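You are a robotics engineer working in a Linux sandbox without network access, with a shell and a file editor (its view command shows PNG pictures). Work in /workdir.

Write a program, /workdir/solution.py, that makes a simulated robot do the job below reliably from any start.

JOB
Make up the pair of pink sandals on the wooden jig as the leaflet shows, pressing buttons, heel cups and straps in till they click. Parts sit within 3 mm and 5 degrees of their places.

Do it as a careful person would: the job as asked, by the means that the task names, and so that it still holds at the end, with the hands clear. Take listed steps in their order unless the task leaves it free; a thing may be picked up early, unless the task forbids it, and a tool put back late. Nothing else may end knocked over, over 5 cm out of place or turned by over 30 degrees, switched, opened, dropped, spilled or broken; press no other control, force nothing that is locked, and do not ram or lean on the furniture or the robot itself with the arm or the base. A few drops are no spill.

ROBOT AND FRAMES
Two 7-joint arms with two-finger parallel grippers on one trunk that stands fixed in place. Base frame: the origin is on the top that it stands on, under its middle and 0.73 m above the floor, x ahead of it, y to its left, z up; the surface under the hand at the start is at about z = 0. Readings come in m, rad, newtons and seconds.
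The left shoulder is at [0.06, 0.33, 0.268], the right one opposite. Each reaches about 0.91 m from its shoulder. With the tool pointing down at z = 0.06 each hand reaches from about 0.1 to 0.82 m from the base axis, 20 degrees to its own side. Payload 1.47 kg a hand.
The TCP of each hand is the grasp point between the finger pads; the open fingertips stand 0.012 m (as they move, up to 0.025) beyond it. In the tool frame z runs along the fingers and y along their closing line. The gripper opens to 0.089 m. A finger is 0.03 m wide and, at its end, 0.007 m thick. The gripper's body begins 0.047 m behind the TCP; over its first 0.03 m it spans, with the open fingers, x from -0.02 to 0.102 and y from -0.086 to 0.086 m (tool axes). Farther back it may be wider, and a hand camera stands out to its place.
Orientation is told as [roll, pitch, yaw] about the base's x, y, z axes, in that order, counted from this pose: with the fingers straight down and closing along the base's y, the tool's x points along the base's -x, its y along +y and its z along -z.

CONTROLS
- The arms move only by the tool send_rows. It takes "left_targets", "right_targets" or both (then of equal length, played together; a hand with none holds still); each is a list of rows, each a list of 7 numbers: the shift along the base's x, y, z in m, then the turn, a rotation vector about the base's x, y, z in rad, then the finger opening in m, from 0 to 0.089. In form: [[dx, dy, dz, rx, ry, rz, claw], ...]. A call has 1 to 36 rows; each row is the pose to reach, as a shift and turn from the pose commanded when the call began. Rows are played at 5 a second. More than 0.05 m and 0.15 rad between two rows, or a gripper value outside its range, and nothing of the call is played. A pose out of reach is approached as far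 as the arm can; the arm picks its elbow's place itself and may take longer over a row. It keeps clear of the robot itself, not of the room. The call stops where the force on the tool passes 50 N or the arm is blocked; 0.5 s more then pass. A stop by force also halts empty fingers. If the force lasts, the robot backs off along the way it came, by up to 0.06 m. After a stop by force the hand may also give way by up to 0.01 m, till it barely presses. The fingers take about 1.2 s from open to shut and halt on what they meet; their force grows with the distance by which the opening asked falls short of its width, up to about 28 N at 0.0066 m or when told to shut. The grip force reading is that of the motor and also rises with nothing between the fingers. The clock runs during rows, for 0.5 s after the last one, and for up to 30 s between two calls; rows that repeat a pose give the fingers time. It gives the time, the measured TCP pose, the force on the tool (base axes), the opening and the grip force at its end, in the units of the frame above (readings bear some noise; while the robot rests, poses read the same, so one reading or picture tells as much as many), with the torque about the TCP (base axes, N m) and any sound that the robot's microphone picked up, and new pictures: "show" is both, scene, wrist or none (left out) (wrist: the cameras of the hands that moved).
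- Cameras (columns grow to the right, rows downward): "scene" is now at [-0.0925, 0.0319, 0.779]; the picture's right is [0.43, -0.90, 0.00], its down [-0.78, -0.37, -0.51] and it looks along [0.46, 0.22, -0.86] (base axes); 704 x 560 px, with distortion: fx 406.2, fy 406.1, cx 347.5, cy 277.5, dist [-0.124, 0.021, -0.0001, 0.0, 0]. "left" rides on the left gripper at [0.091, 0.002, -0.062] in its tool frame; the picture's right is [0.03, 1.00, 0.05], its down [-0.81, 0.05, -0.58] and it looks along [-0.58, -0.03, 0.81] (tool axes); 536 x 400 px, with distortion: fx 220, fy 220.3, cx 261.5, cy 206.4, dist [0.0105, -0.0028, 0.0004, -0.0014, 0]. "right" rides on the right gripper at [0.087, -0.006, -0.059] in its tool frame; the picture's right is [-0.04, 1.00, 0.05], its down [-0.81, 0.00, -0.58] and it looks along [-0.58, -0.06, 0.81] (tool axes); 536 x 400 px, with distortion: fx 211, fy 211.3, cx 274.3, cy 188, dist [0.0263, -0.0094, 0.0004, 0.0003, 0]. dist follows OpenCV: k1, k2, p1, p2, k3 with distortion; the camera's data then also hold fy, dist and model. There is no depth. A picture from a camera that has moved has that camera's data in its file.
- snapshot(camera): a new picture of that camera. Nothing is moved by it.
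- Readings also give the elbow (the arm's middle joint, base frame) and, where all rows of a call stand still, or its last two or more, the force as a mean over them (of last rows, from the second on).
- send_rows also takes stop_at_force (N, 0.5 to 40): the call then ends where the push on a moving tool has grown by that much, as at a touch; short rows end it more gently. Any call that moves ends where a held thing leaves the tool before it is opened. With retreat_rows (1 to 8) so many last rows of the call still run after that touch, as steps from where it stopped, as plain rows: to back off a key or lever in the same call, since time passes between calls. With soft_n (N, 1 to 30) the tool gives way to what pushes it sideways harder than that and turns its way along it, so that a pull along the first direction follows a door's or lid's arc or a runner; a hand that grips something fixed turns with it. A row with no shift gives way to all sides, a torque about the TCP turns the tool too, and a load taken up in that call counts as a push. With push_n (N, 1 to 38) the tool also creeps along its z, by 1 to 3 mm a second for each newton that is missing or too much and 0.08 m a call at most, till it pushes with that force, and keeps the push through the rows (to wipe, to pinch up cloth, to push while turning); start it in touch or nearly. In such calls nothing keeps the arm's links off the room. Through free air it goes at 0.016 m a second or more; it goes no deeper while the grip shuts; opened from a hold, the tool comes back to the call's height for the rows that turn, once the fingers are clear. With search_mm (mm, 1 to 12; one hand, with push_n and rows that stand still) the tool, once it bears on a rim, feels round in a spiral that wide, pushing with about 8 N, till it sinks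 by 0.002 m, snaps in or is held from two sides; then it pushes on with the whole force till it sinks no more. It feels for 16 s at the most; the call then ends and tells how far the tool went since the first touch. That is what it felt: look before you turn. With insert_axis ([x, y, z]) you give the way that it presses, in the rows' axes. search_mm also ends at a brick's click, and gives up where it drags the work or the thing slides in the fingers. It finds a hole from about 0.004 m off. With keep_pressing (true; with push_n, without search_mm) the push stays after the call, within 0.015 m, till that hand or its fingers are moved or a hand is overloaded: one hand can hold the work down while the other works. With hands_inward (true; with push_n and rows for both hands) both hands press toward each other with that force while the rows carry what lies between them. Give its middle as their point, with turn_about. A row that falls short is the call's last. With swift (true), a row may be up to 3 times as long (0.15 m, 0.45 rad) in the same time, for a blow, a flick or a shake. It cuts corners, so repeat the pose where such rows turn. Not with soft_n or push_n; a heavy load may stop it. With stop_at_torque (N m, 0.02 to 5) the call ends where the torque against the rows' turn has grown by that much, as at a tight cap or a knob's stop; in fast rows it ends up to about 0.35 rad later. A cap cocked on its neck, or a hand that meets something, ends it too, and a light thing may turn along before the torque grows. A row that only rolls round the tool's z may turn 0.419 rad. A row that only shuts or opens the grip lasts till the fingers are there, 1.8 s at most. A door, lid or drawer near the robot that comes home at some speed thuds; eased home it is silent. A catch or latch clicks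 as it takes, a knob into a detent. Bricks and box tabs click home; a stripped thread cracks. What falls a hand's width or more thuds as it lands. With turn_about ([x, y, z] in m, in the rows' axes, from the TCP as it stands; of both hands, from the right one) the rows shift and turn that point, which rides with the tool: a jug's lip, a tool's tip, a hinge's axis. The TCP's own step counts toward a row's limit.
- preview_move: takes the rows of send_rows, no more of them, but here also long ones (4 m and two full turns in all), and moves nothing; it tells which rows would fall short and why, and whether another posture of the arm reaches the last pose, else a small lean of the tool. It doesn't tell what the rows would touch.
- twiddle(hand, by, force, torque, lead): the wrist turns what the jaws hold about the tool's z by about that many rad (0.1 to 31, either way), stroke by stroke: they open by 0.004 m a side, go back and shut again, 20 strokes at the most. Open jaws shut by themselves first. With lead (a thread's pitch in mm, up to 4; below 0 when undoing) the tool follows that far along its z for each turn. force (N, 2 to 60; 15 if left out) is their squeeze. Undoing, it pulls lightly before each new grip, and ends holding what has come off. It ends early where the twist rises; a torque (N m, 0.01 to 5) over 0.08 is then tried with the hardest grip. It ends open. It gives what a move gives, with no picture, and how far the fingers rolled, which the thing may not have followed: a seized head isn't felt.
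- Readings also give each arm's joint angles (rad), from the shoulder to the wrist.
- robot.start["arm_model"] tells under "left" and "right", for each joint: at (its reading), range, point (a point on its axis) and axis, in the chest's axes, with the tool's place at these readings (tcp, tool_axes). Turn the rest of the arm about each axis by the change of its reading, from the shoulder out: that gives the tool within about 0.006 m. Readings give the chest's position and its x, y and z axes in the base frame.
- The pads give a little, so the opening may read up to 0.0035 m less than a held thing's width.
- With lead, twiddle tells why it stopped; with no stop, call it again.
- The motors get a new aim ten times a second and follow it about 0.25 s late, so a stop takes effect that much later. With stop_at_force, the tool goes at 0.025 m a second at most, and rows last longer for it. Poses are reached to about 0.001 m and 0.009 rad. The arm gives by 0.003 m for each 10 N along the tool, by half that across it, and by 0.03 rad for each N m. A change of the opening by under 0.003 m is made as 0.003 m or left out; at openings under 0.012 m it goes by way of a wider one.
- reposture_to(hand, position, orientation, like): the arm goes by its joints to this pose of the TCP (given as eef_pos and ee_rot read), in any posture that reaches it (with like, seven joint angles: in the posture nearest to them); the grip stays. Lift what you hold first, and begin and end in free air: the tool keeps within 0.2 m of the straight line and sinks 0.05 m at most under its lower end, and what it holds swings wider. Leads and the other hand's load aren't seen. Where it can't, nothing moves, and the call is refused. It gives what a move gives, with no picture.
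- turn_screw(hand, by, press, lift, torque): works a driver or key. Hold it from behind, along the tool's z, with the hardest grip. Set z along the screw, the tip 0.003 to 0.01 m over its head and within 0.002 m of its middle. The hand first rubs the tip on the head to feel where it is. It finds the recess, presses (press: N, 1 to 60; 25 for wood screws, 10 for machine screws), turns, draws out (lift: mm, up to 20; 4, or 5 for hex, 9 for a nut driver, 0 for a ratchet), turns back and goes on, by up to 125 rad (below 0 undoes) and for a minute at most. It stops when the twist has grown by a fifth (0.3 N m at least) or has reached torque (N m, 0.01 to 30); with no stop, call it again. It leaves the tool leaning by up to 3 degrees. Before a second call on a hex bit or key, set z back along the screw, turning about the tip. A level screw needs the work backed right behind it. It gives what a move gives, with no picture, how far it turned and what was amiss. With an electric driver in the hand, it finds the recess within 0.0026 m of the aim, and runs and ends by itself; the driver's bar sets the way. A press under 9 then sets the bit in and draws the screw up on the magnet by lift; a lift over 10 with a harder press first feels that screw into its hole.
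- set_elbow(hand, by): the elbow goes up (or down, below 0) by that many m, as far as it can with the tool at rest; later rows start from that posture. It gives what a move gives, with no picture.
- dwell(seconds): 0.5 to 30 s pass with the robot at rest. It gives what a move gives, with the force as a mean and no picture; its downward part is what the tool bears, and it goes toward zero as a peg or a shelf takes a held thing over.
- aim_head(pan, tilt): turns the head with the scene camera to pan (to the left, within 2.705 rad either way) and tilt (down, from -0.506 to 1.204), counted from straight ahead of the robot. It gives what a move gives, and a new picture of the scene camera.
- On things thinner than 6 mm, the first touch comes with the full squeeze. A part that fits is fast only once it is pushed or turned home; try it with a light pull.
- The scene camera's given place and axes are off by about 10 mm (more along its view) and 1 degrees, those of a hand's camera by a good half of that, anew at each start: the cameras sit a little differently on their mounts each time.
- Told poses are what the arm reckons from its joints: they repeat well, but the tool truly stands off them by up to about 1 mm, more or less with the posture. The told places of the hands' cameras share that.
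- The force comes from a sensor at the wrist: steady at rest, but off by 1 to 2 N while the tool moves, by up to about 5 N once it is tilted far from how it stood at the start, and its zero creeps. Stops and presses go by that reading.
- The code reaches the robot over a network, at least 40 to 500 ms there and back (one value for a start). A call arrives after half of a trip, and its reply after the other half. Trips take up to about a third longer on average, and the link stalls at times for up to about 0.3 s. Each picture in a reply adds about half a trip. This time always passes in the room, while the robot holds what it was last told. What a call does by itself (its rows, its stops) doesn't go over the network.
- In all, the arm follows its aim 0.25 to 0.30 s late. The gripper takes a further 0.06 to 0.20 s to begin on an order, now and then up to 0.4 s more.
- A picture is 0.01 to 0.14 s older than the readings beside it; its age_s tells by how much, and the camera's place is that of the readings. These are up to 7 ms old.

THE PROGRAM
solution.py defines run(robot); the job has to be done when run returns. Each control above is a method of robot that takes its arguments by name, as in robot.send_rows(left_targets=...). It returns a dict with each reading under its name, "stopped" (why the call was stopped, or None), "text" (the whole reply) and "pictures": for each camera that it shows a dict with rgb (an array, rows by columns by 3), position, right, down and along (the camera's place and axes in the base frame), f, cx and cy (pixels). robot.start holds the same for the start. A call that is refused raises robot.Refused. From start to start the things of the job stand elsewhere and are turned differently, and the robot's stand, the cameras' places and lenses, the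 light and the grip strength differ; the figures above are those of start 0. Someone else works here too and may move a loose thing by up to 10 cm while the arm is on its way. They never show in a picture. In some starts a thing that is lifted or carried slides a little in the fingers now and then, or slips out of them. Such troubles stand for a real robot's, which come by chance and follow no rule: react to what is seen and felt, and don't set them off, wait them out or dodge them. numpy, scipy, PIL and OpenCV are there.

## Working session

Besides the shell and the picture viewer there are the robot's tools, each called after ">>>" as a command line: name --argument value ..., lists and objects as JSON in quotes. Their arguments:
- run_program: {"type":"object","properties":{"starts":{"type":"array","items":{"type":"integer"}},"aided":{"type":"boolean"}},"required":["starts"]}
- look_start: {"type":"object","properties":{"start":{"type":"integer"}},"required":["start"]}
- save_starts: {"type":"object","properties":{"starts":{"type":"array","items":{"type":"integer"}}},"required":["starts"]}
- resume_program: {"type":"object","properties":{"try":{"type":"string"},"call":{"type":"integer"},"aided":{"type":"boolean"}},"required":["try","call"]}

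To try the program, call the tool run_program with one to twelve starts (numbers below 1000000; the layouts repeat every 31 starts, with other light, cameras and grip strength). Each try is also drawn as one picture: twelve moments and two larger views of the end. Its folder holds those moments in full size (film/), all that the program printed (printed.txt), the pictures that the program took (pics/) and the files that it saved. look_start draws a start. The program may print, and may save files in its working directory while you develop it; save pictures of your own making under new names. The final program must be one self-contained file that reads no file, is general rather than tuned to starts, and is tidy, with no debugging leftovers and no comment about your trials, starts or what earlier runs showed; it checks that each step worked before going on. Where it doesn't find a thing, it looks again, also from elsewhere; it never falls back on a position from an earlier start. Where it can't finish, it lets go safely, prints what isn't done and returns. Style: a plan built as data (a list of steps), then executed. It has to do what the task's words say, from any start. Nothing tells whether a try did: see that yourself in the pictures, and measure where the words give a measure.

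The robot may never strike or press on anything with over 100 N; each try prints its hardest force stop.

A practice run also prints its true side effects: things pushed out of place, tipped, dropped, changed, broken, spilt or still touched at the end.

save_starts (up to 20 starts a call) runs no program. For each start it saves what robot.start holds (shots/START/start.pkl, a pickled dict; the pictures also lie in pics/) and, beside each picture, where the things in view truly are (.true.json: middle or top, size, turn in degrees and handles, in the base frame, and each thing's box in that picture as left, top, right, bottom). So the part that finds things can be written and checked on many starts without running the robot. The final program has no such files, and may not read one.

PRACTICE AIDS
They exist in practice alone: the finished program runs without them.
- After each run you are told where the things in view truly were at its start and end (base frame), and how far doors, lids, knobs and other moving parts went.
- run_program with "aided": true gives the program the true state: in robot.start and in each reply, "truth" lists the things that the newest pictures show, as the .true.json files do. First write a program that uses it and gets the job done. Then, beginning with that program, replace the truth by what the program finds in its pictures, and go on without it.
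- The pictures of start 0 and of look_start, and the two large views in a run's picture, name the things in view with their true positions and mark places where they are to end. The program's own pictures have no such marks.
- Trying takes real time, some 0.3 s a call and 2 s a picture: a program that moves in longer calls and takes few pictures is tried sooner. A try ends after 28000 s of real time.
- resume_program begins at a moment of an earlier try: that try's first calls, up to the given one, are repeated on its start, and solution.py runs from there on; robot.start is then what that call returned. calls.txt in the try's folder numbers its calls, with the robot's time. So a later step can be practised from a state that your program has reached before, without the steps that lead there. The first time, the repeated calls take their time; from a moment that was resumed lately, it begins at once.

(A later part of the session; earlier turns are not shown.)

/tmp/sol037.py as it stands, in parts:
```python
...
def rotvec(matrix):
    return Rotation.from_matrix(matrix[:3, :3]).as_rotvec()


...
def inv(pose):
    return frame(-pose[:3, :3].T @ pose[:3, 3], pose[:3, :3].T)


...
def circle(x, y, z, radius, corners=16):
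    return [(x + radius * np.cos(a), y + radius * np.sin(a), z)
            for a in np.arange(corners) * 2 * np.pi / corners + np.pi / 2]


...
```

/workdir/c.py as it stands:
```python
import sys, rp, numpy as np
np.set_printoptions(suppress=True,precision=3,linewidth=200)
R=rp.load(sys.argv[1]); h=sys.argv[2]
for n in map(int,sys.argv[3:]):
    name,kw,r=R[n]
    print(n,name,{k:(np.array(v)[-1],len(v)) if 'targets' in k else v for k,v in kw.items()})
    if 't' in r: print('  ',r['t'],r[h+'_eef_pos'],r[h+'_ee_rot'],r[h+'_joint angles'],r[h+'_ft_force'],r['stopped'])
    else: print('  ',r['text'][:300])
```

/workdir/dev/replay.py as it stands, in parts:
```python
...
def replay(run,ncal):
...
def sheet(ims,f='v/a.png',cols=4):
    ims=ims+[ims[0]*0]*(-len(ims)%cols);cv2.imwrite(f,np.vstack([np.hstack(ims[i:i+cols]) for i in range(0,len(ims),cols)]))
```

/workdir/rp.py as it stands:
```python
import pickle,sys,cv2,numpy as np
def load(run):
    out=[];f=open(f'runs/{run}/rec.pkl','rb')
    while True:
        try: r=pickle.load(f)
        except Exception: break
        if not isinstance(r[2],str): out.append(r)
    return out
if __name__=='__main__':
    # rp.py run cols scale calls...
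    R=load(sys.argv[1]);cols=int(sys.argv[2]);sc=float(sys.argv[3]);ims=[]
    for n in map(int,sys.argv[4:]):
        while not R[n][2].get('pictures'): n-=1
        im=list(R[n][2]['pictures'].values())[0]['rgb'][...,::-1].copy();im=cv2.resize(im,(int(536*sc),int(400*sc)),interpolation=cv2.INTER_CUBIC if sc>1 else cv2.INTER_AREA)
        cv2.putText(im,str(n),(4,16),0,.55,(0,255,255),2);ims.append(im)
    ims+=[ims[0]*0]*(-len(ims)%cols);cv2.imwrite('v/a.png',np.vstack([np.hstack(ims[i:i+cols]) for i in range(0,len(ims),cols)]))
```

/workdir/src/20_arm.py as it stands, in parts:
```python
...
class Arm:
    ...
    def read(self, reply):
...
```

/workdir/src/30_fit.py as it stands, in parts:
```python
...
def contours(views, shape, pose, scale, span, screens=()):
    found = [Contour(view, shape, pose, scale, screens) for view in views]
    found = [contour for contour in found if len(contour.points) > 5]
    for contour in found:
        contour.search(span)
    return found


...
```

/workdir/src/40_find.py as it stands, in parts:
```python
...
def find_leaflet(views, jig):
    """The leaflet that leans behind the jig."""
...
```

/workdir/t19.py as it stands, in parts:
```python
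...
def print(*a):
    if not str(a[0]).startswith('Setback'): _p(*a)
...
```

>>> run_program --starts '[150,139,155,156,157,158,159,160,161,162,163,182]' --aided true

```text
start 150: the program ran to its end; ended at 1271 s after 894 calls; force stops 0; side effects: none; picture: runs/052_start150/film.png
truly, at the start (base frame, m): left black outsole middle [0.245, 0.654, 0.016], turned 8.0 degrees; left cork midsole middle [0.164, 0.738, 0.004], turned 9.0 degrees; left cream footbed middle [0.278, 0.061, 0.002], turned -139.0 degrees; right black outsole middle [0.286, 0.296, 0.016], turned 1.0 degrees; right cork midsole middle [0.299, 0.188, 0.004], turned 12.0 degrees; right cream footbed middle [0.202, 0.856, 0.002], turned -178.0 degrees; teal cushion button middle [0.006, 0.525, 0.002], turned 21.0 degrees; teal cushion button middle [0.15, 0.561, 0.002], turned -7.0 degrees; pink heel cup middle [0.064, 0.513, 0.019], turned 19.0 degrees; pink buckle strap middle [0.491, 0.824, 0.007], turned -32.0 degrees; pink flower strap middle [0.376, 0.853, 0.023], turned 6.0 degrees; teal cushion button middle [0.076, 0.624, 0.002], turned -138.0 degrees; teal cushion button middle [0.151, 0.442, 0.002], turned 55.0 degrees; pink heel cup middle [0.429, 0.298, 0.023], turned 6.0 degrees; pink buckle strap middle [0.443, 0.214, 0.029], turned 6.0 degrees; pink flower strap middle [0.571, 0.21, 0.008], turned -48.0 degrees
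truly, at the end (base frame, m): left black outsole middle [0.322, 0.538, 0.03], turned 6.0 degrees; left cork midsole middle [0.322, 0.539, 0.028], turned 6.0 degrees; left cream footbed middle [0.322, 0.538, 0.039], turned 6.0 degrees; right black outsole middle [0.335, 0.417, 0.03], turned 6.0 degrees; right cork midsole middle [0.335, 0.417, 0.028], turned 6.0 degrees; right cream footbed middle [0.335, 0.417, 0.039], turned 5.0 degrees; teal cushion button middle [0.354, 0.418, 0.049], turned -27.0 degrees; teal cushion button middle [0.341, 0.541, 0.049], turned 106.0 degrees; pink heel cup middle [0.263, 0.533, 0.057], turned 6.0 degrees; pink buckle strap middle [0.315, 0.541, 0.063], turned 6.0 degrees; pink flower strap middle [0.365, 0.542, 0.057], turned -174.0 degrees; teal cushion button middle [0.263, 0.533, 0.049], turned 179.0 degrees; pink heel cup middle [0.276, 0.411, 0.057], turned 5.0 degrees; pink buckle strap middle [0.328, 0.413, 0.063], turned 5.0 degrees; pink flower strap middle [0.378, 0.421, 0.057], turned 5.0 degrees; finisher leaflet middle [0.644, -0.278, 0.128], turned -84.0 degrees
Both sandals are made up.

start 139: the program ran to its end; ended at 1671 s after 1135 calls; force stops 5, the hardest at 57 N; side effects: fn flange00 was pushed out of place; fn spacer02 was pushed out of place; fn fine03 was pushed out of place; fn iron05 was pushed out of place; fn coarse01 was pushed out of place; fn spacer04 was pushed out of place; picture: runs/052_start139/film.png
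truly, at the start (base frame, m): left black outsole middle [0.372, 0.558, 0.017], turned -6.0 degrees; left cork midsole middle [0.4, 0.769, 0.005], turned -5.0 degrees; left cream footbed middle [0.237, -0.007, 0.003], turned -13.0 degrees; right black outsole middle [0.289, 0.228, 0.017], turned -12.0 degrees; right cork midsole middle [0.368, 0.678, 0.005], turned 167.0 degrees; right cream footbed middle [0.329, 0.121, 0.003], turned 0.0 degrees; teal cushion button middle [0.154, 0.5, 0.003], turned -151.0 degrees; teal cushion button middle [0.179, 0.352, 0.003], turned -172.0 degrees; pink heel cup middle [0.531, 0.547, 0.024], turned -8.0 degrees; pink buckle strap middle [0.723, 0.626, 0.008], turned -29.0 degrees; pink flower strap middle [0.56, 0.726, 0.024], turned -8.0 degrees; teal cushion button middle [0.282, 0.512, 0.003], turned -80.0 degrees; teal cushion button middle [0.185, 0.159, 0.003], turned -179.0 degrees; pink heel cup middle [0.584, 0.079, 0.02], turned 54.0 degrees; pink buckle strap middle [0.445, -0.093, 0.008], turned 149.0 degrees; pink flower strap middle [0.596, -0.045, 0.008], turned 76.0 degrees
truly, at the end (base frame, m): left black outsole middle [0.435, 0.434, 0.032], turned -7.0 degrees; left cork midsole middle [0.435, 0.434, 0.029], turned -7.0 degrees; left cream footbed middle [0.434, 0.433, 0.04], turned -7.0 degrees; right black outsole middle [0.418, 0.308, 0.032], turned -8.0 degrees; right cork midsole middle [0.418, 0.308, 0.029], turned -8.0 degrees; right cream footbed middle [0.417, 0.308, 0.04], turned -8.0 degrees; teal cushion button middle [0.453, 0.432, 0.05], turned -157.0 degrees; teal cushion button middle [0.436, 0.305, 0.05], turned -88.0 degrees; pink heel cup middle [0.374, 0.441, 0.059], turned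 -7.0 degrees; pink buckle strap middle [0.427, 0.438, 0.065], turned 173.0 degrees; pink flower strap middle [0.56, 0.726, 0.024], turned -8.0 degrees; pink heel cup middle [0.357, 0.316, 0.059], turned -8.0 degrees; pink buckle strap middle [0.512, -0.242, 0.008], turned 111.0 degrees; pink flower strap middle [0.605, -0.128, 0.008], turned -164.0 degrees; finisher leaflet middle [0.552, -0.479, 0.131], turned -96.0 degrees; brass burnishing disc middle [0.421, -0.294, 0.006], turned -85.0 degrees
Not done: place the buckle strap of the right sandal; press the buckle strap of the right sandal; pl

start 155: the program ran to its end; ended at 1623 s after 1065 calls; force stops 0; side effects: none; picture: runs/052_start155/film.png
truly, at the start (base frame, m): left black outsole middle [0.429, 0.542, 0.018], turned 6.0 degrees; left cork midsole middle [0.391, 0.685, 0.006], turned -22.0 degrees; left cream footbed middle [0.473, 0.764, 0.004], turned 152.0 degrees; right black outsole middle [0.363, 0.195, 0.018], turned -11.0 degrees; right cork midsole middle [0.33, 0.114, 0.006], turned -13.0 degrees; right cream footbed middle [0.244, 0.019, 0.004], turned 138.0 degrees; teal cushion button middle [0.253, 0.498, 0.005], turned -126.0 degrees; teal cushion button middle [0.271, 0.614, 0.005], turned 86.0 degrees; pink heel cup middle [0.565, 0.539, 0.026], turned -10.0 degrees; pink buckle strap middle [0.279, 0.418, 0.01], turned 22.0 degrees; pink flower strap middle [0.71, 0.637, 0.01], turned -37.0 degrees; teal cushion button middle [0.297, 0.351, 0.005], turned 119.0 degrees; teal cushion button middle [0.218, 0.448, 0.005], turned -137.0 degrees; pink heel cup middle [0.152, 0.277, 0.021], turned 123.0 degrees; pink buckle strap middle [0.574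, 0.068, 0.01], turned 164.0 degrees; pink flower strap middle [0.583, -0.034, 0.01], turned 38.0 degrees
truly, at the end (base frame, m): left black outsole middle [0.462, 0.425, 0.033], turned -10.0 degrees; left cork midsole middle [0.463, 0.425, 0.03], turned -10.0 degrees; left cream footbed middle [0.463, 0.425, 0.041], turned -10.0 degrees; right black outsole middle [0.44, 0.306, 0.033], turned -11.0 degrees; right cork midsole middle [0.44, 0.306, 0.03], turned -11.0 degrees; right cream footbed middle [0.44, 0.306, 0.041], turned -11.0 degrees; teal cushion button middle [0.481, 0.422, 0.051], turned 172.0 degrees; teal cushion button middle [0.404, 0.436, 0.051], turned 52.0 degrees; pink heel cup middle [0.405, 0.435, 0.059], turned -10.0 degrees; pink buckle strap middle [0.456, 0.429, 0.065], turned 170.0 degrees; pink flower strap middle [0.505, 0.417, 0.059], turned 170.0 degrees; teal cushion button middle [0.458, 0.302, 0.051], turned -98.0 degrees; pink heel cup middle [0.382, 0.317, 0.059], turned -11.0 degrees; pink buckle strap middle [0.432, 0.304, 0.065], turned 169.0 degrees; pink flower strap middle [0.482, 0.298, 0.059], turned -11.0 degrees; finisher leaflet middle [0.541, -0.449, 0.124], turned -100.0 degrees
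Both sandals are made up.

start 156: the program ran to its end; ended at 1120 s after 859 calls; force stops 0; side effects: none; picture: runs/052_start156/film.png
truly, at the start (base frame, m): left black outsole middle [0.365, 0.506, 0.016], turned -3.0 degrees; left cork midsole middle [0.256, -0.053, 0.003], turned -176.0 degrees; left cream footbed middle [0.459, 0.723, 0.001], turned -17.0 degrees; right black outsole middle [0.291, 0.192, 0.016], turned -11.0 degrees; right cork midsole middle [0.346, 0.08, 0.003], turned -3.0 degrees; right cream footbed middle [0.433, 0.602, 0.001], turned 141.0 degrees; teal cushion button middle [0.27, 0.397, 0.001], turned 48.0 degrees; teal cushion button middle [0.19, 0.251, 0.001], turned 32.0 degrees; pink heel cup middle [0.564, 0.503, 0.023], turned -9.0 degrees; pink buckle strap middle [0.646, 0.606, 0.024], turned 14.0 degrees; pink flower strap middle [0.6, 0.681, 0.023], turned -9.0 degrees; teal cushion button middle [0.178, 0.131, 0.001], turned -163.0 degrees; teal cushion button middle [0.293, 0.44, 0.001], turned 129.0 degrees; pink heel cup middle [0.262, 0.287, 0.018], turned 168.0 degrees; pink buckle strap middle [0.641, 0.033, 0.006], turned 33.0 degrees; pink flower strap middle [0.622, -0.081, 0.007], turned 141.0 degrees
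truly, at the end (base frame, m): left black outsole middle [0.465, 0.393, 0.03], turned -9.0 degrees; left cork midsole middle [0.465, 0.393, 0.028], turned -9.0 degrees; left cream footbed middle [0.465, 0.392, 0.039], turned -9.0 degrees; right black outsole middle [0.444, 0.268, 0.03], turned -10.0 degrees; right cork midsole middle [0.444, 0.268, 0.028], turned -10.0 degrees; right cream footbed middle [0.443, 0.268, 0.039], turned -10.0 degrees; teal cushion button middle [0.484, 0.39, 0.049], turned -147.0 degrees; pink heel cup middle [0.405, 0.402, 0.058], turned -9.0 degrees; pink buckle strap middle [0.458, 0.396, 0.064], turned -9.0 degrees; pink flower strap middle [0.508, 0.385, 0.058], turned 171.0 degrees; teal cushion button middle [0.383, 0.278, 0.049], turned 154.0 degrees; teal cushion button middle [0.405, 0.403, 0.049], turned -23.0 degrees; pink heel cup middle [0.383, 0.279, 0.058], turned -10.0 degrees; pink buckle strap middle [0.435, 0.266, 0.064], turned -10.0 degrees; pink flower strap middle [0.486, 0.261, 0.058], turned 169.0 degrees; finisher leaflet middle [0.556, -0.482, 0.134], turned -99.0 degrees
Both sandals are made up.

start 157: the program ran to its end; ended at 1029 s after 789 calls; force stops 0; side effects: none; picture: runs/052_start157/film.png
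truly, at the start (base frame, m): left black outsole middle [0.327, 0.252, 0.008], turned -10.0 degrees; left cork midsole middle [0.299, -0.208, -0.003], turned -2.0 degrees; left cream footbed middle [0.397, 0.479, -0.005], turned -4.0 degrees; right black outsole middle [0.296, -0.108, 0.008], turned 10.0 degrees; right cork midsole middle [0.384, 0.376, -0.003], turned -34.0 degrees; right cream footbed middle [0.284, -0.313, -0.005], turned -8.0 degrees; teal cushion button middle [0.194, 0.08, -0.005], turned -41.0 degrees; teal cushion button middle [0.143, -0.129, -0.005], turned 73.0 degrees; pink heel cup middle [0.521, 0.266, 0.015], turned -9.0 degrees; pink buckle strap middle [0.627, 0.328, -0.001], turned -122.0 degrees; pink flower strap middle [0.552, 0.431, 0.015], turned -9.0 degrees; teal cushion button middle [0.24, 0.026, -0.005], turned -68.0 degrees; teal cushion button middle [0.133, -0.001, -0.005], turned -35.0 degrees; pink heel cup middle [0.46, -0.12, 0.015], turned -9.0 degrees; pink buckle strap middle [0.571, -0.288, -0.001], turned 104.0 degrees; pink flower strap middle [0.486, -0.319, 0.0], turned 163.0 degrees
truly, at the end (base frame, m): left black outsole middle [0.42, 0.144, 0.021], turned -9.0 degrees; left cork midsole middle [0.42, 0.143, 0.019], turned -9.0 degrees; left cream footbed middle [0.419, 0.144, 0.03], turned -9.0 degrees; right black outsole middle [0.402, 0.028, 0.021], turned -10.0 degrees; right cork midsole middle [0.402, 0.028, 0.019], turned -10.0 degrees; right cream footbed middle [0.401, 0.028, 0.03], turned -10.0 degrees; teal cushion button middle [0.364, 0.153, 0.039], turned -141.0 degrees; teal cushion button middle [0.346, 0.038, 0.039], turned -26.0 degrees; pink heel cup middle [0.364, 0.153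, 0.047], turned -9.0 degrees; pink buckle strap middle [0.413, 0.148, 0.052], turned -8.0 degrees; pink flower strap middle [0.459, 0.137, 0.047], turned -9.0 degrees; teal cushion button middle [0.437, 0.141, 0.039], turned -106.0 degrees; pink heel cup middle [0.346, 0.038, 0.047], turned -10.0 degrees; pink buckle strap middle [0.394, 0.027, 0.052], turned -10.0 degrees; pink flower strap middle [0.441, 0.021, 0.047], turned -11.0 degrees; wooden pressing block middle [0.326, 0.655, 0.024], turned -108.0 degrees
Both sandals are made up.

start 158: the program ran to its end; ended at 1269 s after 1021 calls; force stops 0; side effects: none; picture: runs/052_start158/film.png
truly, at the start (base frame, m): left black outsole middle [0.32, 0.229, 0.015], turned -157.0 degrees; left cork midsole middle [0.18, 0.684, 0.004], turned -156.0 degrees; left cream footbed middle [0.196, 0.807, 0.002], turned -4.0 degrees; right black outsole middle [0.278, 0.57, 0.015], turned 168.0 degrees; right cork midsole middle [0.323, 0.131, 0.004], turned 4.0 degrees; right cream footbed middle [0.267, -0.007, 0.002], turned 12.0 degrees; teal cushion button middle [0.242, 0.437, 0.002], turned 74.0 degrees; teal cushion button middle [0.125, 0.199, 0.002], turned 171.0 degrees; pink heel cup middle [0.445, 0.608, 0.022], turned 4.0 degrees; pink buckle strap middle [0.517, 0.821, 0.007], turned 21.0 degrees; pink flower strap middle [0.559, 0.72, 0.007], turned -144.0 degrees; teal cushion button middle [0.242, 0.34, 0.002], turned -41.0 degrees; teal cushion button middle [0.189, 0.467, 0.002], turned 167.0 degrees; pink heel cup middle [0.576, 0.139, 0.018], turned -16.0 degrees; pink buckle strap middle [0.185, 0.138, 0.007], turned -90.0 degrees; pink flower strap middle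 [0.64, 0.049, 0.007], turned 138.0 degrees
truly, at the end (base frame, m): left black outsole middle [0.373, 0.47, 0.029], turned 4.0 degrees; left cork midsole middle [0.373, 0.47, 0.027], turned 4.0 degrees; left cream footbed middle [0.373, 0.469, 0.038], turned 3.0 degrees; right black outsole middle [0.381, 0.35, 0.029], turned 4.0 degrees; right cork midsole middle [0.381, 0.35, 0.027], turned 4.0 degrees; right cream footbed middle [0.381, 0.35, 0.038], turned 4.0 degrees; teal cushion button middle [0.391, 0.471, 0.047], turned 49.0 degrees; pink heel cup middle [0.315, 0.466, 0.056], turned 4.0 degrees; pink buckle strap middle [0.366, 0.472, 0.061], turned 4.0 degrees; pink flower strap middle [0.415, 0.472, 0.056], turned 4.0 degrees; teal cushion button middle [0.315, 0.466, 0.047], turned 43.0 degrees; pink heel cup middle [0.323, 0.346, 0.056], turned 3.0 degrees; pink buckle strap middle [0.374, 0.346, 0.061], turned 4.0 degrees; pink flower strap middle [0.422, 0.353, 0.056], turned 4.0 degrees; finisher leaflet middle [0.664, -0.357, 0.132], turned -86.0 degrees; yellow sanding drum middle [0.361, -0.206, 0.011], turned -117.0 degrees
Both sandals are made up.

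start 159: the program ran to its end; ended at 1219 s after 967 calls; force stops 0; side effects: none; picture: runs/052_start159/film.png
truly, at the start (base frame, m): left black outsole middle [0.347, -0.035, 0.012], turned 3.0 degrees; left cork midsole middle [0.207, 0.393, 0.0], turned 15.0 degrees; left cream footbed middle [0.246, 0.506, -0.002], turned 21.0 degrees; right black outsole middle [0.285, 0.295, 0.012], turned -170.0 degrees; right cork midsole middle [0.317, -0.169, 0.0], turned 9.0 degrees; right cream footbed middle [0.355, -0.26, -0.002], turned -8.0 degrees; teal cushion button middle [0.176, 0.152, -0.002], turned 59.0 degrees; teal cushion button middle [0.226, 0.163, -0.002], turned 55.0 degrees; pink heel cup middle [0.419, 0.344, 0.019], turned 9.0 degrees; pink buckle strap middle [0.468, 0.511, 0.003], turned -12.0 degrees; pink flower strap middle [0.396, 0.515, 0.019], turned 9.0 degrees; teal cushion button middle [0.166, 0.225, -0.002], turned -63.0 degrees; teal cushion button middle [0.071, 0.215, -0.002], turned 110.0 degrees; pink heel cup middle [0.596, -0.092, 0.014], turned 117.0 degrees; pink buckle strap middle [0.183, -0.05, 0.003], turned -151.0 degrees; pink flower strap middle [0.61, -0.217, 0.004], turned 171.0 degrees
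truly, at the end (base frame, m): left black outsole middle [0.361, 0.199, 0.026], turned 10.0 degrees; left cork midsole middle [0.361, 0.2, 0.023], turned 10.0 degrees; left cream footbed middle [0.361, 0.199, 0.034], turned 11.0 degrees; right black outsole middle [0.38, 0.082, 0.026], turned 9.0 degrees; right cork midsole middle [0.38, 0.082, 0.023], turned 9.0 degrees; right cream footbed middle [0.379, 0.082, 0.034], turned 9.0 degrees; teal cushion button middle [0.323, 0.072, 0.044], turned 175.0 degrees; teal cushion button middle [0.398, 0.084, 0.044], turned -25.0 degrees; pink heel cup middle [0.304, 0.189, 0.052], turned 11.0 degrees; pink buckle strap middle [0.353, 0.201, 0.057], turned -169.0 degrees; pink flower strap middle [0.402, 0.207, 0.052], turned 11.0 degrees; teal cushion button middle [0.304, 0.189, 0.044], turned -53.0 degrees; pink heel cup middle [0.323, 0.072, 0.052], turned 9.0 degrees; pink buckle strap middle [0.373, 0.078, 0.057], turned 9.0 degrees; pink flower strap middle [0.421, 0.089, 0.052], turned 9.0 degrees; blue hand screw middle [0.221, 0.688, 0.033], turned -81.0 degrees
Both sandals are made up.

start 160: the program ran to its end; ended at 1296 s after 957 calls; force stops 0; side effects: none; picture: runs/052_start160/film.png
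truly, at the start (base frame, m): left black outsole middle [0.334, 0.156, 0.011], turned -13.0 degrees; left cork midsole middle [0.338, 0.272, 0.0], turned 11.0 degrees; left cream footbed middle [0.35, 0.379, -0.002], turned -18.0 degrees; right black outsole middle [0.244, -0.197, 0.011], turned -18.0 degrees; right cork midsole middle [0.137, -0.019, 0.0], turned -111.0 degrees; right cream footbed middle [0.234, -0.369, -0.002], turned -20.0 degrees; teal cushion button middle [0.147, 0.116, -0.002], turned 88.0 degrees; teal cushion button middle [0.164, 0.283, -0.002], turned -115.0 degrees; pink heel cup middle [0.722, 0.269, 0.013], turned 72.0 degrees; pink buckle strap middle [0.624, 0.207, 0.003], turned -174.0 degrees; pink flower strap middle [0.547, 0.313, 0.018], turned -13.0 degrees; teal cushion button middle [0.185, -0.261, -0.002], turned -156.0 degrees; teal cushion button middle [0.256, -0.046, -0.002], turned 108.0 degrees; pink heel cup middle [0.457, -0.366, 0.013], turned -49.0 degrees; pink buckle strap middle [0.534, -0.444, 0.003], turned -174.0 degrees; pink flower strap middle [0.292, -0.289, 0.003], turned -161.0 degrees
truly, at the end (base frame, m): left black outsole middle [0.397, 0.033, 0.024], turned -12.0 degrees; left cork midsole middle [0.397, 0.033, 0.022], turned -12.0 degrees; left cream footbed middle [0.397, 0.034, 0.033], turned -12.0 degrees; right black outsole middle [0.373, -0.079, 0.024], turned -12.0 degrees; right cork midsole middle [0.373, -0.078, 0.022], turned -12.0 degrees; right cream footbed middle [0.373, -0.078, 0.033], turned -12.0 degrees; teal cushion button middle [0.415, 0.03, 0.042], turned 176.0 degrees; teal cushion button middle [0.343, 0.046, 0.042], turned 9.0 degrees; pink heel cup middle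 [0.343, 0.046, 0.05], turned -12.0 degrees; pink buckle strap middle [0.391, 0.038, 0.055], turned -12.0 degrees; pink flower strap middle [0.436, 0.025, 0.05], turned -13.0 degrees; teal cushion button middle [0.319, -0.067, 0.042], turned 147.0 degrees; teal cushion button middle [0.39, -0.083, 0.042], turned -25.0 degrees; pink heel cup middle [0.319, -0.068, 0.05], turned -11.0 degrees; pink buckle strap middle [0.366, -0.08, 0.055], turned -12.0 degrees; pink flower strap middle [0.413, -0.086, 0.05], turned -12.0 degrees
Both sandals are made up.

start 161: the program ran to its end; ended at 1064 s after 826 calls; force stops 0; side effects: none; picture: runs/052_start161/film.png
truly, at the start (base frame, m): left black outsole middle [0.363, 0.556, 0.016], turned 14.0 degrees; left cork midsole middle [0.337, 0.671, 0.004], turned 3.0 degrees; left cream footbed middle [0.4, 0.761, 0.002], turned -11.0 degrees; right black outsole middle [0.323, 0.217, 0.016], turned 3.0 degrees; right cork midsole middle [0.303, 0.074, 0.004], turned -15.0 degrees; right cream footbed middle [0.232, -0.038, 0.002], turned 12.0 degrees; teal cushion button middle [0.203, 0.429, 0.003], turned -137.0 degrees; teal cushion button middle [0.161, 0.365, 0.003], turned 85.0 degrees; pink heel cup middle [0.506, 0.565, 0.023], turned -6.0 degrees; pink buckle strap middle [0.197, 0.571, 0.007], turned 74.0 degrees; pink flower strap middle [0.601, 0.655, 0.008], turned -111.0 degrees; teal cushion button middle [0.182, 0.233, 0.003], turned 69.0 degrees; teal cushion button middle [0.254, 0.469, 0.003], turned 56.0 degrees; pink heel cup middle [0.539, -0.025, 0.019], turned 147.0 degrees; pink buckle strap middle [0.434, -0.068, 0.007], turned -2.0 degrees; pink flower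 strap middle [0.532, 0.091, 0.008], turned -97.0 degrees
truly, at the end (base frame, m): left black outsole middle [0.414, 0.44, 0.03], turned -6.0 degrees; left cork midsole middle [0.414, 0.44, 0.027], turned -5.0 degrees; left cream footbed middle [0.414, 0.44, 0.038], turned -5.0 degrees; right black outsole middle [0.402, 0.323, 0.03], turned -6.0 degrees; right cork midsole middle [0.401, 0.323, 0.027], turned -6.0 degrees; right cream footbed middle [0.402, 0.323, 0.038], turned -6.0 degrees; teal cushion button middle [0.432, 0.439, 0.048], turned -167.0 degrees; teal cushion button middle [0.161, 0.365, 0.003], turned 85.0 degrees; pink heel cup middle [0.506, 0.565, 0.023], turned -6.0 degrees; pink buckle strap middle [0.197, 0.571, 0.007], turned 74.0 degrees; pink flower strap middle [0.601, 0.655, 0.008], turned -111.0 degrees; teal cushion button middle [0.344, 0.328, 0.048], turned 163.0 degrees; teal cushion button middle [0.356, 0.446, 0.048], turned 60.0 degrees; pink heel cup middle [0.539, -0.025, 0.019], turned 147.0 degrees; pink buckle strap middle [0.434, -0.068, 0.007], turned -2.0 degrees; pink flower strap middle [0.532, 0.091, 0.008], turned -97.0 degrees
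Not done: place the button of the right sandal; press the button of the right sandal; place the heel

start 162: the program ran to its end; ended at 877 s after 762 calls; force stops 0; side effects: none; picture: runs/052_start162/film.png
truly, at the start (base frame, m): left black outsole middle [0.347, 0.242, 0.014], turned 33.0 degrees; left cork midsole middle [0.254, 0.14, 0.003], turned 179.0 degrees; left cream footbed middle [0.339, 0.808, 0.001], turned -11.0 degrees; right black outsole middle [0.338, 0.581, 0.014], turned -14.0 degrees; right cork midsole middle [0.304, 0.023, 0.003], turned -1.0 degrees; right cream footbed middle [0.328, 0.677, 0.001], turned 168.0 degrees; teal cushion button middle [0.185, 0.552, 0.001], turned 5.0 degrees; teal cushion button middle [0.269, 0.425, 0.001], turned -91.0 degrees; pink heel cup middle [0.501, 0.612, 0.021], turned -4.0 degrees; pink buckle strap middle [0.511, 0.689, 0.026], turned -4.0 degrees; pink flower strap middle [0.569, 0.717, 0.009], turned 22.0 degrees; teal cushion button middle [0.192, 0.409, 0.001], turned -139.0 degrees; teal cushion button middle [0.196, 0.361, 0.001], turned 75.0 degrees; pink heel cup middle [0.562, 0.088, 0.016], turned 63.0 degrees; pink buckle strap middle [0.475, 0.14, 0.026], turned -4.0 degrees; pink flower strap middle [0.562, 0.004, 0.006], turned -136.0 degrees
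truly, at the end (base frame, m): left black outsole middle [0.412, 0.477, 0.027], turned -3.0 degrees; left cork midsole middle [0.411, 0.477, 0.025], turned -3.0 degrees; left cream footbed middle [0.411, 0.477, 0.035], turned -3.0 degrees; right black outsole middle [0.404, 0.365, 0.027], turned -4.0 degrees; right cork midsole middle [0.404, 0.365, 0.025], turned -4.0 degrees; right cream footbed middle [0.404, 0.365, 0.035], turned -4.0 degrees; teal cushion button middle [0.357, 0.48, 0.044], turned -123.0 degrees; teal cushion button middle [0.429, 0.476, 0.044], turned 111.0 degrees; pink heel cup middle [0.357, 0.48, 0.052], turned -3.0 degrees; pink buckle strap middle [0.405, 0.48, 0.057], turned -3.0 degrees; pink flower strap middle [0.451, 0.474, 0.052], turned -3.0 degrees; teal cushion button middle [0.421, 0.363, 0.044], turned -85.0 degrees; pink heel cup middle [0.349, 0.368, 0.052], turned -4.0 degrees; pink buckle strap middle [0.397, 0.363, 0.057], turned -3.0 degrees; pink flower strap middle [0.443, 0.363, 0.052], turned 176.0 degrees; finisher leaflet middle [0.591, -0.378, 0.123], turned -94.0 degrees
Both sandals are made up.

start 163: the program ran to its end; ended at 1019 s after 756 calls; force stops 0; side effects: none; picture: runs/052_start163/film.png
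truly, at the start (base frame, m): left black outsole middle [0.273, 0.434, 0.019], turned 24.0 degrees; left cork midsole middle [0.407, 0.552, 0.007], turned -11.0 degrees; left cream footbed middle [0.241, -0.106, 0.005], turned -178.0 degrees; right black outsole middle [0.369, 0.101, 0.019], turned -17.0 degrees; right cork midsole middle [0.355, -0.009, 0.007], turned -10.0 degrees; right cream footbed middle [0.404, 0.663, 0.005], turned 157.0 degrees; teal cushion button middle [0.519, 0.407, 0.005], turned 88.0 degrees; teal cushion button middle [0.41, 0.414, 0.005], turned 122.0 degrees; pink heel cup middle [0.577, 0.431, 0.026], turned -11.0 degrees; pink buckle strap middle [0.794, 0.536, 0.01], turned 2.0 degrees; pink flower strap middle [0.711, 0.519, 0.01], turned 173.0 degrees; teal cushion button middle [0.215, 0.26, 0.005], turned 99.0 degrees; teal cushion button middle [0.294, 0.343, 0.005], turned 169.0 degrees; pink heel cup middle [0.506, 0.06, 0.026], turned -11.0 degrees; pink buckle strap middle [0.546, -0.056, 0.027], turned -18.0 degrees; pink flower strap middle [0.606, -0.147, 0.01], turned 72.0 degrees
truly, at the end (base frame, m): left black outsole middle [0.474, 0.321, 0.034], turned -10.0 degrees; left cork midsole middle [0.474, 0.321, 0.031], turned -10.0 degrees; left cream footbed middle [0.474, 0.321, 0.042], turned -10.0 degrees; right black outsole middle [0.451, 0.198, 0.034], turned -11.0 degrees; right cork midsole middle [0.451, 0.198, 0.031], turned -11.0 degrees; right cream footbed middle [0.45, 0.199, 0.042], turned -11.0 degrees; teal cushion button middle [0.493, 0.318, 0.052], turned -174.0 degrees; teal cushion button middle [0.415, 0.333, 0.052], turned -42.0 degrees; pink heel cup middle [0.415, 0.332, 0.061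], turned -10.0 degrees; pink buckle strap middle [0.467, 0.325, 0.067], turned -10.0 degrees; pink flower strap middle [0.517, 0.313, 0.061], turned -10.0 degrees; teal cushion button middle [0.391, 0.21, 0.052], turned -29.0 degrees; teal cushion button middle [0.469, 0.194, 0.052], turned 85.0 degrees; pink heel cup middle [0.391, 0.21, 0.061], turned -12.0 degrees; pink buckle strap middle [0.443, 0.197, 0.067], turned -11.0 degrees; pink flower strap middle [0.493, 0.19, 0.061], turned -11.0 degrees
Both sandals are made up.

start 182: the program ran to its end; ended at 1052 s after 760 calls; force stops 0; side effects: none; picture: runs/052_start182/film.png
truly, at the start (base frame, m): left black outsole middle [0.433, 0.44, 0.013], turned -23.0 degrees; left cork midsole middle [0.298, 0.004, 0.001], turned 167.0 degrees; left cream footbed middle [0.48, 0.616, -0.001], turned -26.0 degrees; right black outsole middle [0.291, 0.101, 0.013], turned -23.0 degrees; right cork midsole middle [0.458, 0.529, 0.001], turned 163.0 degrees; right cream footbed middle [0.278, -0.098, -0.001], turned 10.0 degrees; teal cushion button middle [0.3, 0.461, -0.001], turned -19.0 degrees; teal cushion button middle [0.182, 0.265, -0.001], turned 148.0 degrees; pink heel cup middle [0.583, 0.416, 0.02], turned -13.0 degrees; pink buckle strap middle [0.607, 0.497, 0.026], turned -13.0 degrees; pink flower strap middle [0.741, 0.479, 0.005], turned 164.0 degrees; teal cushion button middle [0.314, 0.189, -0.001], turned 161.0 degrees; teal cushion button middle [0.261, 0.294, -0.001], turned 139.0 degrees; pink heel cup middle [0.54, -0.114, 0.016], turned 164.0 degrees; pink buckle strap middle [0.484, -0.039, 0.026], turned -13.0 degrees; pink flower strap middle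 [0.463, -0.129, 0.02], turned -13.0 degrees
truly, at the end (base frame, m): left black outsole middle [0.475, 0.308, 0.027], turned -12.0 degrees; left cork midsole middle [0.475, 0.308, 0.025], turned -12.0 degrees; left cream footbed middle [0.475, 0.308, 0.036], turned -12.0 degrees; right black outsole middle [0.448, 0.19, 0.027], turned -13.0 degrees; right cork midsole middle [0.448, 0.189, 0.025], turned -13.0 degrees; right cream footbed middle [0.448, 0.19, 0.036], turned -13.0 degrees; teal cushion button middle [0.417, 0.321, 0.046], turned -158.0 degrees; pink heel cup middle [0.417, 0.32, 0.054], turned -12.0 degrees; pink buckle strap middle [0.468, 0.312, 0.06], turned -12.0 degrees; pink flower strap middle [0.517, 0.299, 0.054], turned -12.0 degrees; teal cushion button middle [0.39, 0.203, 0.046], turned -120.0 degrees; teal cushion button middle [0.493, 0.304, 0.046], turned 6.0 degrees; pink heel cup middle [0.39, 0.203, 0.054], turned -13.0 degrees; pink buckle strap middle [0.44, 0.189, 0.06], turned -13.0 degrees; pink flower strap middle [0.489, 0.181, 0.054], turned -13.0 degrees; finisher leaflet middle [0.514, -0.569, 0.12], turned -103.0 degrees
Both sandals are made up.
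```

```bash
cd /workdir; for s in 139 161; do echo == $s; python lg.py 052_start$s | cut -c1-140; done; grep -h "dab" runs/052*/log.txt | awk '{print $NF}' | sort | uniq -c; grep "passed its limit\|leant" runs/052*/log.txt | cut -c1-200| head; grep -l Error runs/052*/log.txt
```

```text
== 139
53 stock -0.003 183.612 Counter() [] <place outsole of left>
106 stock -0.002 183.288 Counter() [('flower strap', (0.59))]
171 the force on the tool passed its limit at 57 N (the readings are from after the stop) <place outsole of right>
173 the held thing left the tool
581 the force on the tool passed its limit at 53 N (the readings are from after the stop) <place buckle strap of left>
583 the force on the tool passed its limit at 50 N (the readings are from after the stop) <place buckle strap of left>
587 the force on the tool passed its limit at 50 N (the readings are from after the stop) <place buckle strap of left>
592 ! stroke [0.77 0.64 0.03] [0.66 0.64 0.03] [0.66 0.64 0.03] -0.819 [2.3 -0.9 0.2] <place buckle strap of left>
593 the buckle strap had to be pushed into the open
606 ! stroke [0.71 0.62 0.03] [0.63 0.62 0.03] [0.64 0.62 0.03] -0.94 [3.5 -0.4 -0.1] <place buckle strap of left>
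607 the buckle strap had to be pushed into the open
676 the leaflet isn't to be seen <place buckle strap of left>
683 the buckle strap or something beside it stopped the fingers <place buckle strap of left>
704 the buckle strap or something beside it stopped the fingers <place buckle strap of left>
727 the fingers didn't close on the buckle strap <place buckle strap of left>
742 the buckle strap leaves no room for a grip <place buckle strap of left>
775 the buckle strap wasn't where it was expected <place buckle strap of left>
844 the leaflet isn't to be seen <place buckle strap of left>
903 the buckle strap wasn't where it was expected <place buckle strap of right>
917 the buckle strap leaves no room for a grip <place buckle strap of right>
933 the buckle strap leaves no room for a grip <place buckle strap of right>
941 the buckle strap leaves no room for a grip <place buckle strap of right>
1011 the leaflet isn't to be seen <place buckle strap of right>
1105 the leaflet isn't to be seen <place buckle strap of right>
1135 Not done: place the buckle strap of the right sandal; press the buckle strap of the right sandal; place the flower strap of the left sa
1135 real 1984.8116912841797 cpu 285.114883784
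== 161
54 stock -0.003 175.307 Counter() [] <place outsole of left>
108 stock -0.002 175.093 Counter() []
242 ! miss footbed (0, 0) <place footbed of left>
250 ! miss footbed (-1, 0)
257 ! miss footbed (1, 0)
278 the fingers didn't close on the footbed <place footbed of right>
308 the held thing left the tool <place footbed of right>
514 the arm was blocked (arm near the robot's body) <place button of right>
523 the left arm finds no way down <place button of right>
533 the left arm finds no way down <place button of right>
537 the arm fell short <place button of right>
545 the left arm finds no way down <place button of right>
604 stock -0.003 175.093 Counter() [] <place button of right>
650 stock -0.003 175.093 Counter() []
656 the left arm finds no way up <place button of right>
666 the right arm can't get down to the button <place button of right>
670 the arm was blocked (arm near the robot's body) <place button of right>
749 stock -0.003 175.093 Counter() [] <place button of right>
799 stock -0.003 175.093 Counter() []
826 Not done: place the button of the right sandal; press the button of the right sandal; place the heel cup of the left sandal; press the h
826 real 1294.65829539299 cpu 182.357012323
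      1 0
    110 1
runs/052_start139/log.txt:[171 t236]   > stopped in row 20 (left hand): the force on the tool passed its limit at 57 N (the readings are from after the stop); the commanded pose is now the measured on
runs/052_start139/log.txt:[171 t236] PRINT Setback: stopped in row 20 (left hand): the force on the tool passed its limit at 57 N (the readings are from after the stop); the commanded pose is now the 
runs/052_start139/log.txt:[581 t784]   > stopped in row 20 (left hand): the force on the tool passed its limit at 53 N (the readings are from after the stop); the commanded pose is now the measured on
runs/052_start139/log.txt:[581 t784] PRINT Setback: stopped in row 20 (left hand): the force on the tool passed its limit at 53 N (the readings are from after the stop); the commanded pose is now the 
runs/052_start139/log.txt:[583 t793]   > stopped in row 13 (left hand): the force on the tool passed its limit at 50 N (the readings are from after the stop); the commanded pose is now the measured on
runs/052_start139/log.txt:[583 t793] PRINT Setback: stopped in row 13 (left hand): the force on the tool passed its limit at 50 N (the readings are from after the stop); the commanded pose is now the 
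runs/052_start139/log.txt:[587 t807]   > stopped in row 12 (left hand): the force on the tool passed its limit at 50 N (the readings are from after the stop); the commanded pose is now the measured on
runs/052_start139/log.txt:[587 t807] PRINT Setback: stopped in row 12 (left hand): the force on the tool passed its limit at 50 N (the readings are from after the stop); the commanded pose is now the 
runs/052_start139/log.txt:[902 t1308]   > the left wrist leant on something, up to 12 N
runs/052_start139/log.txt:[905 t1310]   > the left wrist leant on something, up to 5 N
```

```bash
cd /workdir && python lg.py 052_start139 138 175 | cut -c1-170; python lg.py 052_start139 578 590 | cut -c1-170; python c.py 052_start139 left 169 170 171 581 583 587;  python rp.py 052_start139 3 .8 168 588 20 28 32 36
```

```text
139 confirm outsole 0.601 236 [0.22 0.08 -0.16 -0.05 0.14 4.8] vs truth [-0.73 -0.53 -0.23] 0
143 down [0.26 0.46 -0.11 -1.4 3.94 4.4] [-0.3 0.4 -0.5]
145 grip 6.389 4.4 [-0.2 0.3 -0.6]
148 held outsole 0.18 0.259 [-0.25 0.25 -0.02 0.01 3.3 4.]
149 route 0.135 outsole 0.0
151 held outsole 0.236 0.236 [0.02 -1.07 -0.15 1.98 -2.81 -2.83]
153 set -2.0 [0.43 0.63 -0.21 0.73 -2.69 3.94] [0.9 -0.6 0.]
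157 confirm outsole 0.622 209 [2.59 3.59 -0.14 0. -0.02 -10.88] vs truth [0.33 -0.19 -0.25] 0
157 transfer outsole left True 1.122 [0.37 0.58 0.02] [0.42 0.31 0.01] 0.057 0.001 0.026
158 route 0.101 None 0.0
160 confirm outsole 0.943 237 [-0.3 -0.26 0.04 0.04 -0.12 -1.84] vs truth [0.03 -0.45 -0.22] 0
164 down [-0.57 0.29 -0.34 0.77 1.27 3.1] [0.5 -0.3 -0.4]
166 grip 57.395 48.4 [-0.7 0.7 2.5]
169 held outsole 0.861 0.863 [0.1 1.74 -0.18 -1.05 -1. 2.82]
170 route 0.134 outsole 0.001
171  > the force on the tool passed its limit at 57 N (the readings are from after the stop)
171 PRINT Setback: the force on the tool passed its limit at 57 N (the readings are from after the stop)
172 route 0.151 outsole 0.002
173  > the held thing left the tool
173 PRINT Setback: the held thing left the tool
578  > heard: snap
578 dab 1
579 ===== place the buckle strap of the left sandal
579 transfer buckle strap left False 5.306 [0.72 0.63 0.01] [0.37 0.18 0.01] 0.048 0.295 0.026
580 route 0.195 None 0.002
581  > the force on the tool passed its limit at 53 N (the readings are from after the stop)
581 PRINT Setback: the force on the tool passed its limit at 53 N (the readings are from after the stop)
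581 ===== place the buckle strap of the left sandal
581 transfer buckle strap left False 6.156 [0.72 0.63 0.01] [0.37 0.18 0.01] 0.048 0.295 0.026
582 route 0.253 None 0.001
583  > the force on the tool passed its limit at 50 N (the readings are from after the stop)
583 PRINT Setback: the force on the tool passed its limit at 50 N (the readings are from after the stop)
583 ===== place the buckle strap of the left sandal
583 transfer buckle strap left False 7.006 [0.72 0.63 0.01] [0.37 0.18 0.01] 0.048 0.295 0.026
584 route 0.264 None 0.0
586 route 0.258 None 0.0
587  > the force on the tool passed its limit at 50 N (the readings are from after the stop)
587 PRINT Setback: the force on the tool passed its limit at 50 N (the readings are from after the stop)
587 ===== place the buckle strap of the left sandal
588 route 0.291 None 0.0
590 confirm buckle strap 0.677 195 [-0.35 -0.01 0.01 -2.42 -3.01 1.25] vs truth [0.08 -0.83 -0.08] 90
169 snapshot {'camera': 'left'}
   taken
170 preview_move {'left_targets': (array([-0.008, -0.338,  0.04 ,  0.001, -0.001, -2.733,  0.046]), 19)}
   every row is in reach
171 send_rows {'left_targets': (array([-0.008, -0.338,  0.04 ,  0.001, -0.001, -2.733,  0.046]), 20)}
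   236.2 [0.3707, 0.2473, 0.1132] [-0.054, -0.016, 3.109] [0.613, -0.311, -0.339, 2.697, -0.215, 0.78, 0.414] [-2.8, 3.6, 2.0] stopped in row 20 (left hand): the force on the tool passed its limit at 57 N (the readings are from after the stop); the commanded pose is now the measured one
581 send_rows {'left_targets': (array([ 0.344,  0.293, -0.04 , -0.005,  0.002, -1.89 ,  0.078]), 21)}
   783.9 [0.6788, 0.5986, 0.1571] [0.068, 0.03, -2.032] [-0.527, 0.74, 0.168, 1.208, -0.087, 1.136, 0.738] [1.1, -0.3, -1.6] stopped in row 20 (left hand): the force on the tool passed its limit at 53 N (the readings are from after the stop); the commanded pose is now the measured one
583 send_rows {'left_targets': (array([ 0.036,  0.009, -0.075,  0.001,  0.081,  0.015,  0.078]), 14)}
   793.1 [0.6635, 0.5909, 0.1675] [0.019, 0.022, -2.019] [-0.494, 0.691, 0.129, 1.244, -0.089, 1.182, 0.759] [0.1, -0.1, 0.0] stopped in row 13 (left hand): the force on the tool passed its limit at 50 N (the readings are from after the stop); the commanded pose is now the measured one
587 send_rows {'left_targets': (array([ 0.015,  0.002, -0.111, -0.002,  0.01 , -0.001,  0.078]), 13)}
   807.0 [0.6747, 0.5943, 0.1696] [0.014, 0.007, -2.018] [-0.344, 0.763, -0.106, 1.115, 0.084, 1.253, 0.677] [-0.4, 0.0, 1.1] stopped in row 12 (left hand): the force on the tool passed its limit at 50 N (the readings are from after the stop); the commanded pose is now the measured one
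```

View /workdir/v/a.png

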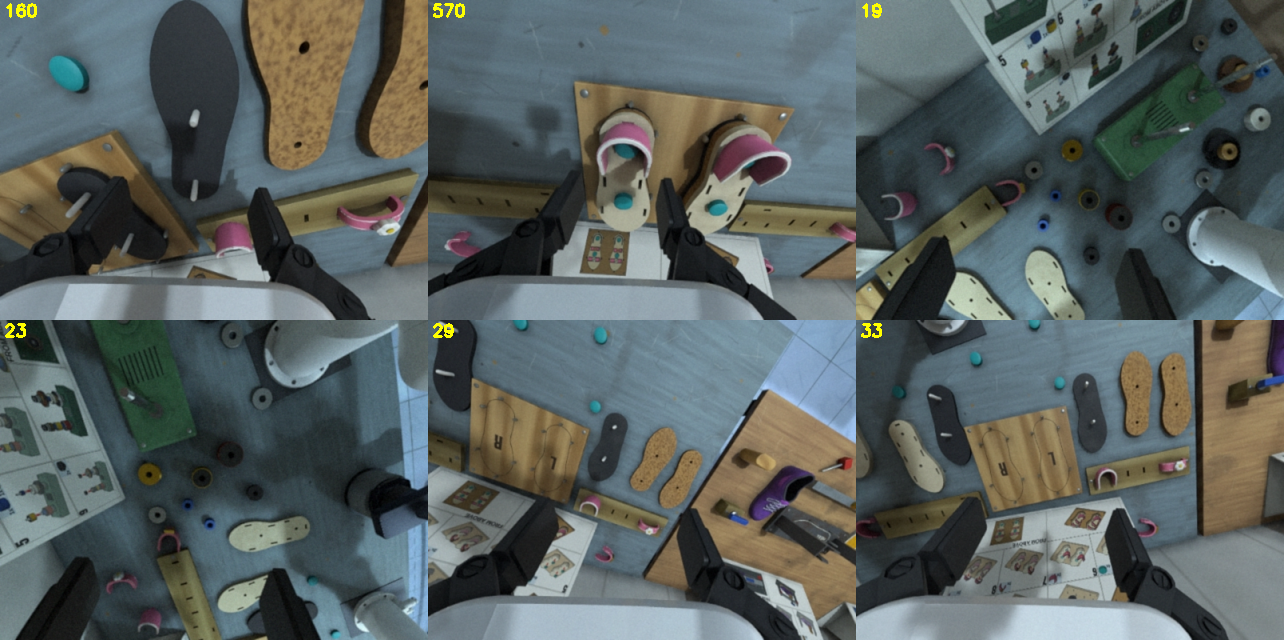

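```bash
cd /workdir && export OMP_NUM_THREADS=1; grep -n "leaflet" -A8 src/11_shapes.py | head -40; cat > t69.py <<'E'
exec(open('dev/replay.py').read())
def note(*a,**k): pass
jig,parts,views,lo,hi,T=pickle.load(open('/tmp/st/051_start139.pkl','rb'))
L=find_leaflet(views,jig);print(L.score,L.scale,(inv(jig.pose)@L.pose)[:3,3],rotvec(inv(jig.pose)@L.pose),jig.scale,[k for k in T if 'leaflet' in k['name']])
ims=[]
for v in [views[i] for i in (0,2,3,6,7,8)]:
    im=v.raw[...,::-1].copy()
    for q in contours([v],L.shape,L.pose,L.scale,2):
        for p in q.pixels: cv2.circle(im,tuple(p.round().astype(int)),1,(0,255,0),-1)
    ims.append(cv2.resize(im,None,fx=.8,fy=.8,interpolation=cv2.INTER_AREA))
sheet(ims,cols=3)
E
python t69.py
```

```text
98:SHAPES["leaflet", 0] = Shape([("white", [oblong(x + 2, 0, z, 4, LEAFLET_SIZE[1])
99-                                         for x, z in ((0, 0), LEAFLET_SIZE[::2])])])
100-
101-WIDE_OPEN = 0.089
102-PLAY = 5 * MM  # between a part and each finger that is about to close on it
103-
104-
105-def fingertip(opening):
106-    """How far beyond the TCP the fingers end: they swing forward on their links as they close."""
0.6578678887517811 1.013934431690796 [0.14 0.02 0.  ] [ 0.   -0.   -0.06] 1.0485052687641634 [{'name': 'finisher leaflet', 'centre': [0.555, -0.438, 0.131], 'size': [0.421, 0.193, 0.266], 'yaw': -98.0, 'tilt': 0, 'foot_top_z': [-0.002, 0.264]}]
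```

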